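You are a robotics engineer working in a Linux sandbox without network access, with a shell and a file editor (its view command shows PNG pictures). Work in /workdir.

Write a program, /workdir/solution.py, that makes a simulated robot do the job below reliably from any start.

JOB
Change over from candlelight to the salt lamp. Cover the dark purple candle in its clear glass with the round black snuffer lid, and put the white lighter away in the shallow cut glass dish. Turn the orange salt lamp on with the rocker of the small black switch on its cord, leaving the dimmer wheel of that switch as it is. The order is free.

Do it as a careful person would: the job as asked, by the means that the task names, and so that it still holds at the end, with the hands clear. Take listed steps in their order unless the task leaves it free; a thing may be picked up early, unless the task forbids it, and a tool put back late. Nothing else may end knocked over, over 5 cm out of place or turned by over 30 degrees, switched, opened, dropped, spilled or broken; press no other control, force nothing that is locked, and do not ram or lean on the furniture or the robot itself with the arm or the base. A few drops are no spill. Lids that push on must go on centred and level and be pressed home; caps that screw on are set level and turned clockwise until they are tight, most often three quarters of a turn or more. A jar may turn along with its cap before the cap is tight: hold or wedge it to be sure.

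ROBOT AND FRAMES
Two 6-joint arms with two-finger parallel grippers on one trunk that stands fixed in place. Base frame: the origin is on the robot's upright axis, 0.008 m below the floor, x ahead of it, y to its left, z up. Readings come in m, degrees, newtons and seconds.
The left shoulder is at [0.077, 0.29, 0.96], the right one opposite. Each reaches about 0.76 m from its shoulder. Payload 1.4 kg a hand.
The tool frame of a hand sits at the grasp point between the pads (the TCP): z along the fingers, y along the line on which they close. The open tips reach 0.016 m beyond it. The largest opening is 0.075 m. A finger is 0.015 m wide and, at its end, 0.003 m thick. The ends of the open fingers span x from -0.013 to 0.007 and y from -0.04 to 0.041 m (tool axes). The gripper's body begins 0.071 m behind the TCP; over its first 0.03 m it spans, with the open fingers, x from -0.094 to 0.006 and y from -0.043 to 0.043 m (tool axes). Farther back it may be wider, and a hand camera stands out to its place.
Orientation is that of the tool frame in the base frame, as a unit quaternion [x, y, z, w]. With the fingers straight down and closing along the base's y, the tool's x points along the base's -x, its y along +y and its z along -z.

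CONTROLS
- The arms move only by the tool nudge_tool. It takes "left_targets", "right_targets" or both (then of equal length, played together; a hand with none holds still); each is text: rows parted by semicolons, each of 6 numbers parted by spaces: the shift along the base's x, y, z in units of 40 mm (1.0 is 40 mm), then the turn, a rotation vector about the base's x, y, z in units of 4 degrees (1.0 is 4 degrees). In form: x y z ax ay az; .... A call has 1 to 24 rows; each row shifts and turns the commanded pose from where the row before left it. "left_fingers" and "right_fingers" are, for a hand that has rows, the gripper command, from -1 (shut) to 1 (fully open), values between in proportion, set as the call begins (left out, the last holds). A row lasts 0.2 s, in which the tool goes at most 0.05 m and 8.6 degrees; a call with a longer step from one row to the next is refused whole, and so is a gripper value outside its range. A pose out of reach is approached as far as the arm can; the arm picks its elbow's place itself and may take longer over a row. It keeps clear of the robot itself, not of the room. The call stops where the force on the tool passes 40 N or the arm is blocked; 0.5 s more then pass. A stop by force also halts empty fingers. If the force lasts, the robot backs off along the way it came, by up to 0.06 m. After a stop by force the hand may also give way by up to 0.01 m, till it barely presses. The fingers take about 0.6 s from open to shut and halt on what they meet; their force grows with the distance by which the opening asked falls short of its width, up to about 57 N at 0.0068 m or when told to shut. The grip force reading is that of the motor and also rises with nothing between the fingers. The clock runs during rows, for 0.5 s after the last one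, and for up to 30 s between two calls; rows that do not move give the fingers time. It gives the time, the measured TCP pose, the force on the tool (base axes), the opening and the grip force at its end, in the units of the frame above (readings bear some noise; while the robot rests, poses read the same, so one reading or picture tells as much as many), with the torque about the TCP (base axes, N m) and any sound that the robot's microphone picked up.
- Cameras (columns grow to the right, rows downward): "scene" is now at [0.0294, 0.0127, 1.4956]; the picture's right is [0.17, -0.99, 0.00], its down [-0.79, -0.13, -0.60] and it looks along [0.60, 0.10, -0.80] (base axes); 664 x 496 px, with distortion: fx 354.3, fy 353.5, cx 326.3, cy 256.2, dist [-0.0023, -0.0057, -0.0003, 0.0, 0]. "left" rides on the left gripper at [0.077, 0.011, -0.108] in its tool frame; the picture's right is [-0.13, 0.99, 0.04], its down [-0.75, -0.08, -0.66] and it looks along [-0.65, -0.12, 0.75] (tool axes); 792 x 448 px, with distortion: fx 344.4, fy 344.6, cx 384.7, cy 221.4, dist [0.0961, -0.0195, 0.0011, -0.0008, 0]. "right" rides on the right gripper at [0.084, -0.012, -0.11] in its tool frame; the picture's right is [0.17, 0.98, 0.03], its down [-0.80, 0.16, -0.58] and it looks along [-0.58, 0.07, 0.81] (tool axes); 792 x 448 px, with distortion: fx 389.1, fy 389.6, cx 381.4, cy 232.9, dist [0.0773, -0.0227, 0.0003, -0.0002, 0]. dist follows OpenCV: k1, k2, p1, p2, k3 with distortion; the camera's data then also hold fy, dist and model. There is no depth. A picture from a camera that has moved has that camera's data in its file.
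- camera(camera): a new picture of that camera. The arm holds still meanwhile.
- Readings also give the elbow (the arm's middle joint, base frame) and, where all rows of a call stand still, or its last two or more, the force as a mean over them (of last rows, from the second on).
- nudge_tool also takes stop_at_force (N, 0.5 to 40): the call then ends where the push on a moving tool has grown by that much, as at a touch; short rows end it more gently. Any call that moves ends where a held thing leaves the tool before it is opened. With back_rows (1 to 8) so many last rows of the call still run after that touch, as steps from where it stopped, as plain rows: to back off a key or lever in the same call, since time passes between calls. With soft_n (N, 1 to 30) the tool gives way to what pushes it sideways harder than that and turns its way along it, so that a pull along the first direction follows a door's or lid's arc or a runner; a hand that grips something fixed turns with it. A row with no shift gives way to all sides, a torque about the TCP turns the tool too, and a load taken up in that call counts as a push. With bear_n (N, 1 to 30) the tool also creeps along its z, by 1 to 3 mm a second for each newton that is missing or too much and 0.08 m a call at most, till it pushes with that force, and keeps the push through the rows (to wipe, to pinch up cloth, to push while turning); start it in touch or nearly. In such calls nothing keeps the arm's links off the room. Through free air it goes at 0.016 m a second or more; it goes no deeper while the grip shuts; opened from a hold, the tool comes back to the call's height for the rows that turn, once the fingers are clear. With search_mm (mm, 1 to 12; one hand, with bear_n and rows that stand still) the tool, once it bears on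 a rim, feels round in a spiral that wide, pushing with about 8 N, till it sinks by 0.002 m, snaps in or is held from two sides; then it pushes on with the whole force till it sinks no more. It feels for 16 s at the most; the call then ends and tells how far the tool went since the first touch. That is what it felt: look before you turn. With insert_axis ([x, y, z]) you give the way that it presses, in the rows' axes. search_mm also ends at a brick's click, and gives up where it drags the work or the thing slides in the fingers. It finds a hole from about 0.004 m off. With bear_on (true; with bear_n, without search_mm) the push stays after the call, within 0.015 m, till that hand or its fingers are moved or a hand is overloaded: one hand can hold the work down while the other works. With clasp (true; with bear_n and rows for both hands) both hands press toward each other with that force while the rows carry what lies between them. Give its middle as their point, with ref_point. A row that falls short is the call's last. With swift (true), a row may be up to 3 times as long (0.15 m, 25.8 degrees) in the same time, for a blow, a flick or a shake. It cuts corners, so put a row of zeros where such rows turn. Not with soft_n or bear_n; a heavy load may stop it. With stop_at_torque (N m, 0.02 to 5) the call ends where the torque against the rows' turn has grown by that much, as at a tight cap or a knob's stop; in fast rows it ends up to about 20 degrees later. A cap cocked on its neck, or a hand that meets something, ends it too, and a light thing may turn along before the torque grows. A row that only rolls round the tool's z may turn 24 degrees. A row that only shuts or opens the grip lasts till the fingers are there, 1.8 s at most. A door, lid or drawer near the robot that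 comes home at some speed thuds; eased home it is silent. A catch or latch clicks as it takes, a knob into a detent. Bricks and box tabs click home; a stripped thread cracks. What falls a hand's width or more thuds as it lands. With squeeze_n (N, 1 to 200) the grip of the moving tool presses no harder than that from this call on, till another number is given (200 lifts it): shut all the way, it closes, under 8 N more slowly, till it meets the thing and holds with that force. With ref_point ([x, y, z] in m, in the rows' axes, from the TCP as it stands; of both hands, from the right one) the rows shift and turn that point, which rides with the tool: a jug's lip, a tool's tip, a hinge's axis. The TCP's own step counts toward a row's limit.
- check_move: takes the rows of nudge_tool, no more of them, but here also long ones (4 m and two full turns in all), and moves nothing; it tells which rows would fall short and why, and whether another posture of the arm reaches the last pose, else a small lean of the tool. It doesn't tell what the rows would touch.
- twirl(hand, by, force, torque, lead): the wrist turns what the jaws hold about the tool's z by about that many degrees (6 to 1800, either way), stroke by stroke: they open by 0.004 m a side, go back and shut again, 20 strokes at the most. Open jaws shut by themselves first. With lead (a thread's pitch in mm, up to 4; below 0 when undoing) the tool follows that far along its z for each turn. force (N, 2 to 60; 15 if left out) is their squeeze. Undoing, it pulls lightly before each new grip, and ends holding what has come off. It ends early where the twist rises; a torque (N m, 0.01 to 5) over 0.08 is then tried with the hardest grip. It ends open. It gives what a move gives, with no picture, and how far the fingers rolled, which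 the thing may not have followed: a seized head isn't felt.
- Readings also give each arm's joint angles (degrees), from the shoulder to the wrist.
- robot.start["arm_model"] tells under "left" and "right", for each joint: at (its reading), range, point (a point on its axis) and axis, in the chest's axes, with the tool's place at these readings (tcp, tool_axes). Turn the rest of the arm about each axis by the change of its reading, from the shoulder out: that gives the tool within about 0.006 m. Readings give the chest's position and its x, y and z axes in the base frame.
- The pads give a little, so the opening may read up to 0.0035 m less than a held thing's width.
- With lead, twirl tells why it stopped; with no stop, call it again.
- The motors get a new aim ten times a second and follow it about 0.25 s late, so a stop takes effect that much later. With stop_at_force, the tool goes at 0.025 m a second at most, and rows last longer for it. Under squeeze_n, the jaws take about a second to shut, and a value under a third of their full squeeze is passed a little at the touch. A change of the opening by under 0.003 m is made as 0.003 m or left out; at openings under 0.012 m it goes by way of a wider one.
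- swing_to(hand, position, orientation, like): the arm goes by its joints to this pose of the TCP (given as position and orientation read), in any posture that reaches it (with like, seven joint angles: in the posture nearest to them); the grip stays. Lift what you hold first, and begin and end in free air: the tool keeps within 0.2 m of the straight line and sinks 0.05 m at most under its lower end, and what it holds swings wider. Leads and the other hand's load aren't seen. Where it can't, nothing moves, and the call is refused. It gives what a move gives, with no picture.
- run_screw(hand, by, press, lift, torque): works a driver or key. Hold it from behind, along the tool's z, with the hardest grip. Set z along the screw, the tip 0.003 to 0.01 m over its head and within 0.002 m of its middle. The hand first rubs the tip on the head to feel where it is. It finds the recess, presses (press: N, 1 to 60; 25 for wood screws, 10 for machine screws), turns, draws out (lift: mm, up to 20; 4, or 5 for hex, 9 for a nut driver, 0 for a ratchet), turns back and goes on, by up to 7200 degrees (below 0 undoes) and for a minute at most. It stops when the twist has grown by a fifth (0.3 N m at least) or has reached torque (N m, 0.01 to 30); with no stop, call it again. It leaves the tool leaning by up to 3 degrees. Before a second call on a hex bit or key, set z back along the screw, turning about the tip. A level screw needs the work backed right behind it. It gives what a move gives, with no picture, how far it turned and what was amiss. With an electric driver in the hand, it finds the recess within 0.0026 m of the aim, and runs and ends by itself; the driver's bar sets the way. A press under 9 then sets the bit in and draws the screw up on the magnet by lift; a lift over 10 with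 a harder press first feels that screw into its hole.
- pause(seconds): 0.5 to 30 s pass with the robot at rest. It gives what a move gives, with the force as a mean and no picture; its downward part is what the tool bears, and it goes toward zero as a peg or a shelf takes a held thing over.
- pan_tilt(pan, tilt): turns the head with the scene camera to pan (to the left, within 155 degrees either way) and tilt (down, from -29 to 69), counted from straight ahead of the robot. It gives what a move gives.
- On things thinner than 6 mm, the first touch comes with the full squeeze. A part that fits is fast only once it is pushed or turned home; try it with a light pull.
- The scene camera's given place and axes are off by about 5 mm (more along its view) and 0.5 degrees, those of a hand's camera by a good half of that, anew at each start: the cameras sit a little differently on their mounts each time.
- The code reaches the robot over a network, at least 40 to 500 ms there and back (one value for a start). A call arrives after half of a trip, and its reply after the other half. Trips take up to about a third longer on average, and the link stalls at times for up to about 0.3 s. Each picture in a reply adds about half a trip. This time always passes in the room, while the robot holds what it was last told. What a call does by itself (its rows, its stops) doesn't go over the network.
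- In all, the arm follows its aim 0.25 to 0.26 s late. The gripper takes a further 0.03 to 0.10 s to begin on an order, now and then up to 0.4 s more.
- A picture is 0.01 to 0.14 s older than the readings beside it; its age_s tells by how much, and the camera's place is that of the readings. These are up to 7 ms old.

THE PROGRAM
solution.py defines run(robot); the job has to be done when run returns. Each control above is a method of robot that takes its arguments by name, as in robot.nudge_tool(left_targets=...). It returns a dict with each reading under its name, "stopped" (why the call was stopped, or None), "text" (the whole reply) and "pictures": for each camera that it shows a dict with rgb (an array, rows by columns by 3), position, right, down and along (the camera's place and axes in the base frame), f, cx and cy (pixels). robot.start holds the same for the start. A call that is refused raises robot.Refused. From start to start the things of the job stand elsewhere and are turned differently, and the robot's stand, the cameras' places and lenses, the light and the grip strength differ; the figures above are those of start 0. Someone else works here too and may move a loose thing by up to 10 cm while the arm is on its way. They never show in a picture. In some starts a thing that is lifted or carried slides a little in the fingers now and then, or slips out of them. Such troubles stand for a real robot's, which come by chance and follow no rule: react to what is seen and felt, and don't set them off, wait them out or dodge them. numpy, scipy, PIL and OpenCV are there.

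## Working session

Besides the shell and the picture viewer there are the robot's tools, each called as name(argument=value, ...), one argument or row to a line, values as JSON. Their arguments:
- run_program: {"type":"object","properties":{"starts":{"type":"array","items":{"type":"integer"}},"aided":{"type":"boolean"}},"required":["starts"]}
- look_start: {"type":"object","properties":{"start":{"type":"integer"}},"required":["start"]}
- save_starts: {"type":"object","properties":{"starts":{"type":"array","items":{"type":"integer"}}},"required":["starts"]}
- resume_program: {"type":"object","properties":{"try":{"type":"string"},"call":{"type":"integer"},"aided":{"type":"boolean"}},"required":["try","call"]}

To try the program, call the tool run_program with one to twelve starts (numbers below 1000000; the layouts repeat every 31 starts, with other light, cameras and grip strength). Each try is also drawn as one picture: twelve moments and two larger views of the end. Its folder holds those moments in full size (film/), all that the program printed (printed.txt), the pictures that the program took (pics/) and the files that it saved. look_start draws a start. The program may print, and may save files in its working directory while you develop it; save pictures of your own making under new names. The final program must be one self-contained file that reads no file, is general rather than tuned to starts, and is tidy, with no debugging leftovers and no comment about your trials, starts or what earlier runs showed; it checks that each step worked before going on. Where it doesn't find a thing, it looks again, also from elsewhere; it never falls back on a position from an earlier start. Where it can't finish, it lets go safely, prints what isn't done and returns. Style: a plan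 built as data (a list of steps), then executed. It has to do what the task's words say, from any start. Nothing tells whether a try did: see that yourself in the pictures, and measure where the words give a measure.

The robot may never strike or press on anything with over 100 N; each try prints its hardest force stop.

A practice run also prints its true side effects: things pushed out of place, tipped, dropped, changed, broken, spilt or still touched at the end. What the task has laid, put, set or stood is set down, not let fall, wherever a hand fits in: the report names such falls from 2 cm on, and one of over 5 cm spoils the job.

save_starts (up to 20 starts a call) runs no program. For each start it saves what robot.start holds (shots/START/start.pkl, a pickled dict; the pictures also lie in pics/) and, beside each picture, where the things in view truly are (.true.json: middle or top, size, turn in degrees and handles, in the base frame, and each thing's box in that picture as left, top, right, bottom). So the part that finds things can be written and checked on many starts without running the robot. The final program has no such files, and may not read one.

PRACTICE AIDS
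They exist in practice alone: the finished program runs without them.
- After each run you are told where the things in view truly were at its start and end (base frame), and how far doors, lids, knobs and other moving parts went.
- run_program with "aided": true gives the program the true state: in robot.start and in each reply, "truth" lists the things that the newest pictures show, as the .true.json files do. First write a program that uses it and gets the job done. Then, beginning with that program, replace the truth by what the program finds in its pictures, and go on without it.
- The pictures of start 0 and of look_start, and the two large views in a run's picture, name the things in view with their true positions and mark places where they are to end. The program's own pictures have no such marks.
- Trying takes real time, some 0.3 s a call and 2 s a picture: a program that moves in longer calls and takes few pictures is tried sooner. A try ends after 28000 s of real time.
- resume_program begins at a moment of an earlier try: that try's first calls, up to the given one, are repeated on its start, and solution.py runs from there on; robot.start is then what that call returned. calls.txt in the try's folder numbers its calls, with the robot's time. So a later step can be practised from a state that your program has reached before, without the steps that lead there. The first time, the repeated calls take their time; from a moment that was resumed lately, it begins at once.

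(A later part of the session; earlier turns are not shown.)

View /workdir/c329.png

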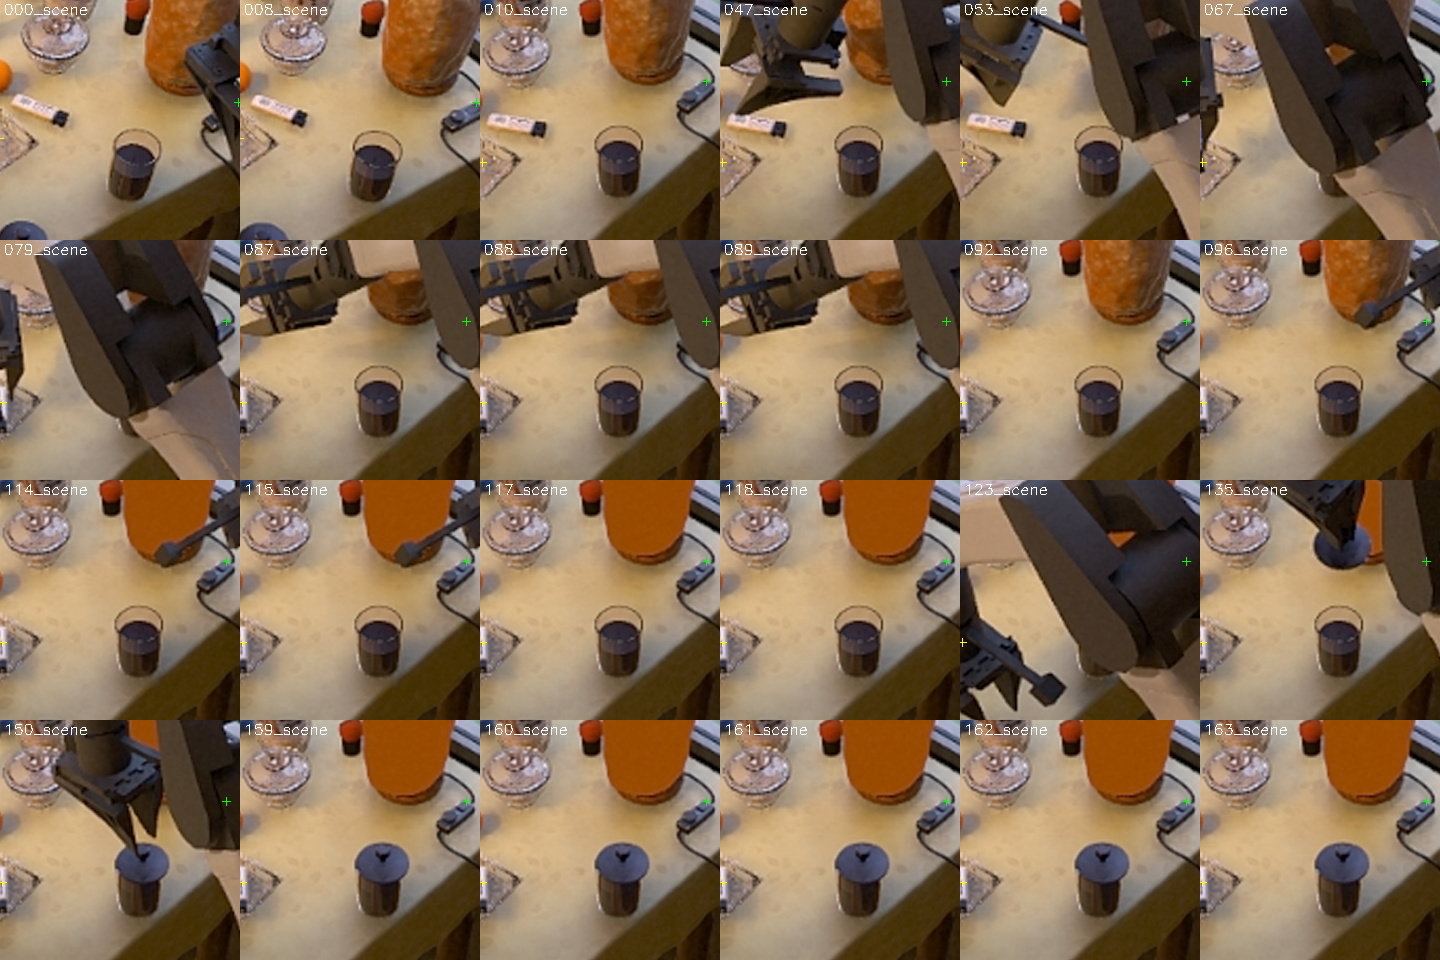

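```bash
cd /workdir && cmp final_v1.py runs/055_start330/solution.py && echo "final_v1 is the tested build" && cat > solution.py <<'EOF'
def run(robot):
    for key in ("stopped", "heard", "right_position", "right_force", "right_ft_torque", "right_joint angles"):
        print(key, robot.start.get(key))
EOF
cat src/e_motion.py
```

```text
final_v1 is the tested build
# ---------------------------------------------------------------------------
# Moving an arm. Poses and joint angles are the true ones, not those that are read.
# ---------------------------------------------------------------------------

BACKLASH = np.array([0.07, 0, 0, 0, 0, 0])
HELD_WIDTH = {"lid": 2 * KNOB_RADIUS, "lighter": LIGHTER_SIZE[1], "candle": 2 * GLASS_RADIUS}


class Setback(Exception):
    """A step could not be carried through this time."""


def guarded(action, *arguments):
    """The action's result, or None after a setback."""
    try:
        return action(*arguments)
    except Setback as setback:
        print(f"Setback: {setback}")
        return None


class Hold(NamedTuple):
    """What a hand holds, with the tool's pose in that thing's frame."""
    name: str
    position: np.ndarray
    axes: np.ndarray


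class Link:
    """Calls the robot and keeps its newest readings."""

    def __init__(self, robot):
        self.robot, self.state, self.calls = robot, dict(robot.start), 0

    def call(self, name, **arguments):
        try:
            reply = getattr(self.robot, name)(**arguments)
        except self.robot.Refused as refusal:
            raise Setback(f"{name} was refused: {refusal}") from refusal
        self.state.update(reply)
        self.calls += 1
        return reply


class Arm:
    def __init__(self, link, side, calibration):
        self.link, self.side, self.calibration = link, side, calibration
        self.camera = HandCamera(link.state, side)
        self.aim, self.lead = self.read_pose(), np.zeros(6)
        self.slack, self.grip, self.hold, self.blocked = 0.0, FULL_OPENING, None, []
        self.goal = self.pose()

    def read(self, name):
        return np.array(self.link.state[f"{self.side}_{name}"])

    def read_pose(self):
        return self.read("position"), Rotation.from_quat(self.read("orientation")).as_matrix()

    def read_joints(self):
        j, sign = self.read("joint angles"), 1 if self.side == "right" else -1
        return np.array([sign * j[0], j[1], j[3], j[4], sign * (90 - j[5]), sign * j[6]])

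    def truly(self, q):
        return true_joints(self.side, q, self.calibration.fix[self.side]) + self.slack

    def as_read(self, q):
        """The readings at which the joints truly stand at q."""
        read = q
        for _ in range(10):
            read = read + 0.7 * (q - self.truly(read))
        return read

    def joints(self):
        return self.truly(self.read_joints())

    def pose(self):
        p, R = self.read_pose()
        model_p, model_R = forward(self.side, np.array([self.read_joints(), self.joints()]))
        return p + model_p[1] - model_p[0], model_R[1] @ model_R[0].T @ R

    def solve(self, p, R):
        return inverse(self.side, p, R)

    def limits(self):
        offsets = self.calibration.fix[self.side][OFFSETS]
        low = JOINT_LOW + offsets
        low[2] = max(JOINT_LOW[2], self.truly(STRETCHED)[2])
        return low, JOINT_HIGH + offsets

    def margin(self, q):
        """Degrees left to the nearest end of a joint's range."""
        low, high = self.limits()
        return np.minimum(q - low, high - q).min(-1)

    def load(self):
        """The corners of the held thing in tool axes."""
        if not self.hold:
            return np.zeros((0, 3))
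        return (Thing(self.hold.name).corners() - self.hold.position) @ self.hold.axes

    def carried(self):
        """The held thing where it is now."""
        p, R = self.pose()
        frame = R @ self.hold.axes.T
        foot = p - frame @ self.hold.position
        return Thing(self.hold.name, [*foot[:2], bearing(frame[:, 0])], foot[2], frame[2, 0])

    def has_lost_hold(self):
        return bool(self.hold) and abs(self.read("opening") / HELD_WIDTH[self.hold.name] - 1) > 0.6

    def hand(self):
        return np.r_[hand_spheres(self.read("opening")), np.pad(self.load(), ((0, 0), (0, 1)))]

    def follow(self, path, pace=0.04, rest=0, lead=0):
        """Goes along a closely spaced joint path, `pace` metres to a row, then rests some rows.

        The motors' aim runs ahead of the path by the arm's lead, which grows by `lead` on the way."""
        leads = self.lead + np.linspace(0, 1, len(path) + 1)[1:, None] * lead
        p, R = forward(self.side, self.as_read(path + leads))
        p, R = np.r_[[self.aim[0]], p], np.r_[[self.aim[1]], R]
        effort = np.maximum(norm(np.diff(p, axis=0)) / pace,
                            norm(rotvec(R[1:] @ np.swapaxes(R[:-1], 1, 2))) / (150 * pace))
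        clock = np.r_[0, np.cumsum(effort + 1e-9)]
        times = np.linspace(0, clock[-1], int(clock[-1]) + 2)
        p = np.transpose([np.interp(times, clock, axis) for axis in p.T])
        R = Slerp(clock, Rotation.from_matrix(R))(times)
        rows = np.c_[np.diff(p, axis=0) / 0.04, (R[1:] * R[:-1].inv()).as_rotvec(degrees=True) / 4]
        self.aim, self.goal = (p[-1], R[-1].as_matrix()), forward(self.side, path[-1])
        self.lead = leads[-1]
        return self.play(np.r_[rows, np.zeros((rest, 6))])

    def play(self, rows, **options):
        for part in portions(rows, 24):
            yaw = self.read_joints()[0]
            text = "; ".join(" ".join(f"{v:.4f}" for v in row) for row in part)
            reply = self.link.call("nudge_tool", **options, **{
                f"{self.side}_targets": text, f"{self.side}_fingers": 2 * self.grip / FULL_OPENING - 1})
            self.slack = np.clip(self.slack + yaw - self.read_joints()[0], -BACKLASH, BACKLASH)
            if reply["stopped"]:
                self.aim, self.goal, self.lead = self.read_pose(), self.pose(), np.zeros(6)
                raise Setback(f"the {self.side} arm was stopped: {reply['stopped']}")
        return reply

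    def way_to(self, point, axes, count):
        """Evenly spaced poses from the goal to a new one."""
        p, R = self.goal
        share = np.linspace(0, 1, count + 1)[1:, None]
        swing = np.zeros(3) if axes is None else rotvec(axes @ R.T)
        return p + share * (point - p), spin(share * swing) @ R

    def line(self, point, axes=None, pace=0.012, lead=0):
        self.follow(self.solve(*self.way_to(point, axes, 8)), pace, lead=lead)

    def creep(self, point, axes=None):
        """Goes straight to a pose in short legs, leading each joint on by what it lags."""
        count = int(norm(point - self.goal[0]) / 0.011) + 1
        for leg, stop in enumerate(zip(*self.way_to(point, axes, count))):
            lead = self.lead + 0.55 * (leg > 0) * (self.solve(*self.goal) - self.solve(*self.pose()))
            self.line(*stop, 0.006, np.clip(lead, -1.5, 1.5) - self.lead)

    def rise(self, height):
        self.line(self.goal[0] + height * UP, lead=-self.lead)

    def bear(self, force):
        """Adds a push straight down at the fingertips, by winding up the soft joints."""
        p, R = forward(self.side, self.solve(*self.goal) + 0.01 * np.eye(7, 6, -1))
        height = (p + R @ [0.003, 0, TIP])[:, 2]
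        torques = force * (height[0] - height[1:]) / np.radians(0.01)
        return self.follow(np.tile(self.solve(*self.goal), (12, 1)), 0.012, 2,
                           torques * (MOTOR_GIVE + LINK_GIVE))

    def fingers(self, opening, **options):
        self.grip = opening
        self.play(np.zeros((1, 6)), **options)
        return self.read("opening")

    def route(self, room, target):
        """The joint path to a posture that best weighs its length against close passes."""
        ends = np.array([self.joints(), target])
        lifts = [[0, -up, fold, up - fold, 0, 0] for up, fold in
                 ((5, 0), (10, 0), (18, 0), (30, 0), (15, 15), (25, 20), (45, 35))]
        folded = np.c_[ends[:, :1], np.tile(FOLDED[1:5], (2, 1)), ends[:, 5:]]
        vias = np.r_[(ends[:, None] + lifts).reshape(-1, 6), folded]
        nodes = np.r_[ends, np.clip(vias, *self.limits())]
        a, b = np.triu_indices(len(nodes), 1)
        legs = np.linspace(nodes[a], nodes[b], 25, axis=1)
        gaps = room.clearance(self, legs, self.hand())
        length = np.maximum(norm(np.diff(forward(self.side, legs)[0], axis=1)).sum(1),
                            abs(nodes[a] - nodes[b]).max(1) / 300)
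        costs = np.zeros((len(nodes),) * 2)
        costs[a, b] = 0.03 + length * (1 + (np.maximum(0.04 - gaps, 0) / 0.02) ** 4).mean(1)
        costs[a, b] *= gaps.min(1) >= min(0.008, *gaps[0, [0, -1]] - 0.002)
        before, stops = dijkstra(costs, False, 1, True)[1], [0]
        if before[0] < 0:
            raise Setback(f"there is no free way for the {self.side} arm")
        while stops[-1] != 1:
            stops.append(before[stops[-1]])
        return np.concatenate([np.linspace(nodes[i], nodes[j], 40) for i, j in zip(stops, stops[1:])])

    def travel(self, room, target, pace=0.04):
        """Goes to a posture; straight, if no room is known yet."""
        path = self.route(room, target) if room else np.linspace(self.joints(), target, 40)
        self.follow(path[1:], pace, 1, -self.lead)

    def aside(self, work):
        """The folded posture that hides nothing from the head when it looks toward a bearing."""
        outward = 1 if self.side == "left" else -1
        return np.r_[outward * np.clip(50 + 1.3 * outward * work, 30, 128), FOLDED[1:]]

    def fold(self, room):
        target = self.truly(self.aside(bearing(room.centre)))
        if abs(target - self.joints()).max() > 6:
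            self.travel(room, target)

    def look(self):
        picture = self.link.call("camera", camera=self.side)["pictures"][self.side]
        view = View(self.side, picture, self.read_joints(), self.slack)
        view.free = self.camera.unmasked(self.read("opening"), self.load())
        self.calibration.place(view)
        return view
```

resume_program(
  try="055_start329",
  call=95,
)

```text
start 329: the program ran to its end; ended at 210 s after 0 calls; force stops 1, the hardest at 40 N; side effects: lamp rocker is still touched; picture: runs/056_start329/film.png
truly, at the start (base frame, m): candle snuffer lid middle [0.427, -0.257, 0.782], turned -17.0 degrees; glass candle middle [0.449, -0.418, 0.807], turned 9.0 degrees; lighter middle [0.609, -0.372, 0.775], turned -143.0 degrees; cut glass dish middle [0.575, -0.291, 0.78], turned -165.0 degrees; salt lamp switch middle [0.493, -0.609, 0.783], turned to -12.0 degrees (shut -12.0, open 12.0); lipstick cap middle [0.425, -0.159, 0.818], turned 149.0 degrees; lipstick middle [0.425, -0.159, 0.802], turned 149.0 degrees; lipstick cap middle [0.474, -0.127, 0.818], turned -114.0 degrees; dimmer dial middle [0.489, -0.578, 0.787], turned to 120.0 degrees (shut -120.0, open 120.0); lipstick middle [0.474, -0.127, 0.802], turned -114.0 degrees; cord switch middle [0.491, -0.593, 0.776], turned 97.0 degrees; salt lamp middle [0.592, -0.599, 0.865], turned 96.0 degrees; lipstick cap middle [0.545, -0.161, 0.818], turned 168.0 degrees; lighter button middle [0.575, -0.39, 0.775], slid to -0.0 (shut 0.0, open 0.004); salt lamp lead middle [0.53, -0.643, 0.774]; lipstick middle [0.545, -0.161, 0.802], turned 168.0 degrees
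truly, at the end (base frame, m): candle snuffer lid middle [0.427, -0.257, 0.782], turned -17.0 degrees; glass candle middle [0.449, -0.418, 0.807], turned 9.0 degrees; lighter middle [0.565, -0.285, 0.793], turned 149.0 degrees; cut glass dish middle [0.574, -0.291, 0.78], turned -166.0 degrees; salt lamp switch middle [0.493, -0.609, 0.783], turned to 12.0 degrees (shut -12.0, open 12.0); cord switch middle [0.491, -0.593, 0.776], turned 97.0 degrees; dimmer dial middle [0.49, -0.579, 0.787], turned to 120.0 degrees (shut -120.0, open 120.0); salt lamp lead middle [0.53, -0.643, 0.774]; salt lamp middle [0.592, -0.599, 0.865], turned 96.0 degrees; sponge applicator middle [0.699, -0.574, 0.799], turned 176.0 degrees; cotton pad middle [0.688, -0.434, 0.797], turned -46.0 degrees; glass swab bowl middle [0.688, -0.434, 0.794], turned 164.0 degrees; glass lid middle [0.688, -0.434, 0.839], turned 164.0 degrees; small shader brush middle [0.736, -0.511, 0.848], turned -152.0 degrees; red blush brush middle [0.741, -0.502, 0.846], turned -170.0 degrees; black brow brush middle [0.727, -0.488, 0.872], turned -142.0 degrees
truly, parts that move: salt lamp switch turns from -12 (shut) to 12 (open) degrees: -12 at the start, -12 to 12 on the way, 12 at the end; dimmer dial turns from -120 (shut) to 120 (open) degrees: 120 at the start, 120 to 120 on the way, 120 at the end; lighter button slides from 0 (shut) to 4 (open) mm: -0 at the start, -0 to -0 on the way, -0 at the end; sliding window slides from 0 (shut) to 400 (open) mm: 0 at the start, 0 to 0 on the way, 0 at the end; palette lid turns from 0 (shut) to 135 (open) degrees: -0 at the start, -0 to -0 on the way, -0 at the end
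stopped stopped in row 3 (right hand): the force on the tool passed its limit at 40 N (the readings are from after the stop); the commanded pose is now the measured one
heard click
right_position [0.4928, -0.6259, 0.8083]
right_force [1.2, -0.8, 0.9]
right_ft_torque [0.03, -0.07, 0.04]
right_joint angles [-37.9, 42.7, 0.0, 94.4, 6.3, 100.9, 66.9]
```

resume_program(
  try="055_start327",
  call=248,
)

```text
start 327: the program ran to its end; ended at 498 s after 0 calls; force stops 1, the hardest at 40 N; side effects: lamp rocker is still touched; picture: runs/057_start327/film.png
truly, at the start (base frame, m): candle snuffer lid middle [0.528, 0.12, 0.779], turned 171.0 degrees; glass candle middle [0.615, 0.074, 0.804], turned 47.0 degrees; lighter middle [0.717, 0.067, 0.772], turned -34.0 degrees; cut glass dish middle [0.623, 0.209, 0.777], turned -143.0 degrees; salt lamp switch middle [0.732, -0.109, 0.78], turned to -12.0 degrees (shut -12.0, open 12.0); lipstick cap middle [0.452, 0.204, 0.815], turned -116.0 degrees; lipstick middle [0.452, 0.204, 0.799], turned -116.0 degrees; lipstick cap middle [0.458, 0.288, 0.815], turned 177.0 degrees; lipstick middle [0.458, 0.288, 0.799], turned 177.0 degrees; lipstick cap middle [0.544, 0.258, 0.815], turned -149.0 degrees; lipstick middle [0.544, 0.258, 0.799], turned -149.0 degrees
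truly, at the end (base frame, m): candle snuffer lid middle [0.528, 0.12, 0.779], turned 171.0 degrees; glass candle middle [0.618, 0.071, 0.804], turned 48.0 degrees; lighter middle [0.61, 0.202, 0.79], turned 20.0 degrees; cut glass dish middle [0.622, 0.208, 0.777], turned -141.0 degrees; salt lamp switch middle [0.732, -0.109, 0.78], turned to 12.0 degrees (shut -12.0, open 12.0); cord switch middle [0.721, -0.097, 0.773], turned 131.0 degrees; dimmer dial middle [0.712, -0.086, 0.784], turned to 120.0 degrees (shut -120.0, open 120.0); salt lamp lead middle [0.781, -0.117, 0.771]; salt lamp middle [0.808, -0.045, 0.863], turned 130.0 degrees; sponge applicator middle [0.869, 0.038, 0.796], turned -175.0 degrees; cotton pad middle [0.797, 0.14, 0.794], turned 16.0 degrees; glass swab bowl middle [0.797, 0.14, 0.791], turned -134.0 degrees; glass lid middle [0.797, 0.14, 0.836], turned -134.0 degrees; red blush brush middle [0.861, 0.132, 0.843], turned -143.0 degrees; angled contour brush middle [0.883, 0.114, 0.852], turned -143.0 degrees; black brow brush middle [0.843, 0.139, 0.869], turned -115.0 degrees
truly, parts that move: salt lamp switch turns from -12 (shut) to 12 (open) degrees: -12 at the start, -12 to 12 on the way, 12 at the end; palette lid turns from 0 (shut) to 135 (open) degrees: -0 at the start, -0 to -0 on the way, -0 at the end; dimmer dial turns from -120 (shut) to 120 (open) degrees: 120 at the start, 120 to 120 on the way, 120 at the end; lighter button slides from 0 (shut) to 4 (open) mm: -0 at the start, -0 to -0 on the way, -0 at the end; sliding window slides from 0 (shut) to 400 (open) mm: 0 at the start, 0 to 0 on the way, 0 at the end
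stopped stopped in row 4 (right hand): the force on the tool passed its limit at 40 N (the readings are from after the stop); the commanded pose is now the measured one
heard click
right_position [0.7329, -0.1123, 0.7915]
right_force [6.8, 0.5, 0.9]
right_ft_torque [0.12, -0.26, -0.09]
right_joint angles [15.8, 77.0, 0.0, 39.6, 18.5, 105.8, 93.4]
```

```bash
cd /workdir && cp final_v1.py solution.py && cmp solution.py runs/055_start330/solution.py && echo restored
```

```text
restored
```

```bash
cd /workdir && python3 dev/t78.py 054_start321 "[0.476,0.136,0.795]" "[0.549,0.073,0.795]" c321.png scene 0 400; for d in runs/05[0-5]_start3*; do cmp -s solution.py $d/solution.py || echo "differs: $d"; done; ls -d runs/05[0-5]_start3* | wc -l; grep -l "Not done" runs/05[0-5]_start3*/printed.txt; grep -n -i -E "open\(|pickle|truth|imwrite|imread|print\(|trial|debug" solution.py; python3 -m py_compile solution.py && wc -l solution.py
```

```text
25
31
940:        print(f"Setback: {setback}")
2072:            print(f"Setback: {setback}")
2093:            print(f"Not done: {step.title}")
2093 solution.py
```

View /workdir/c321.png

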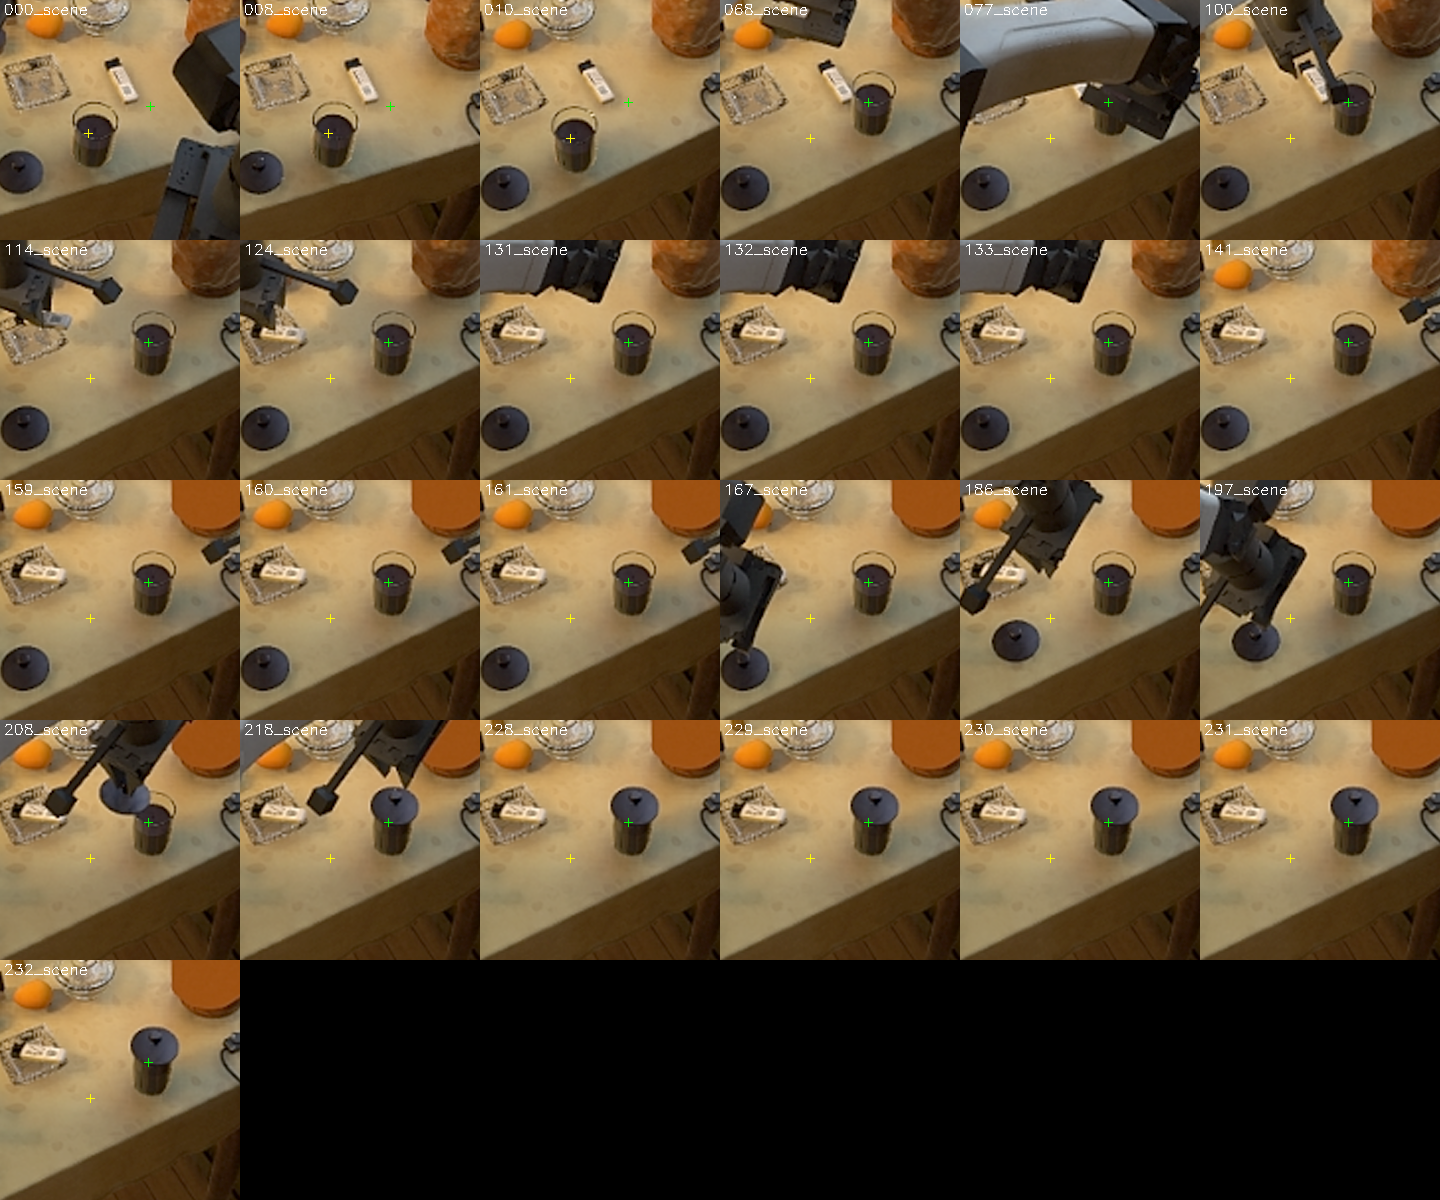

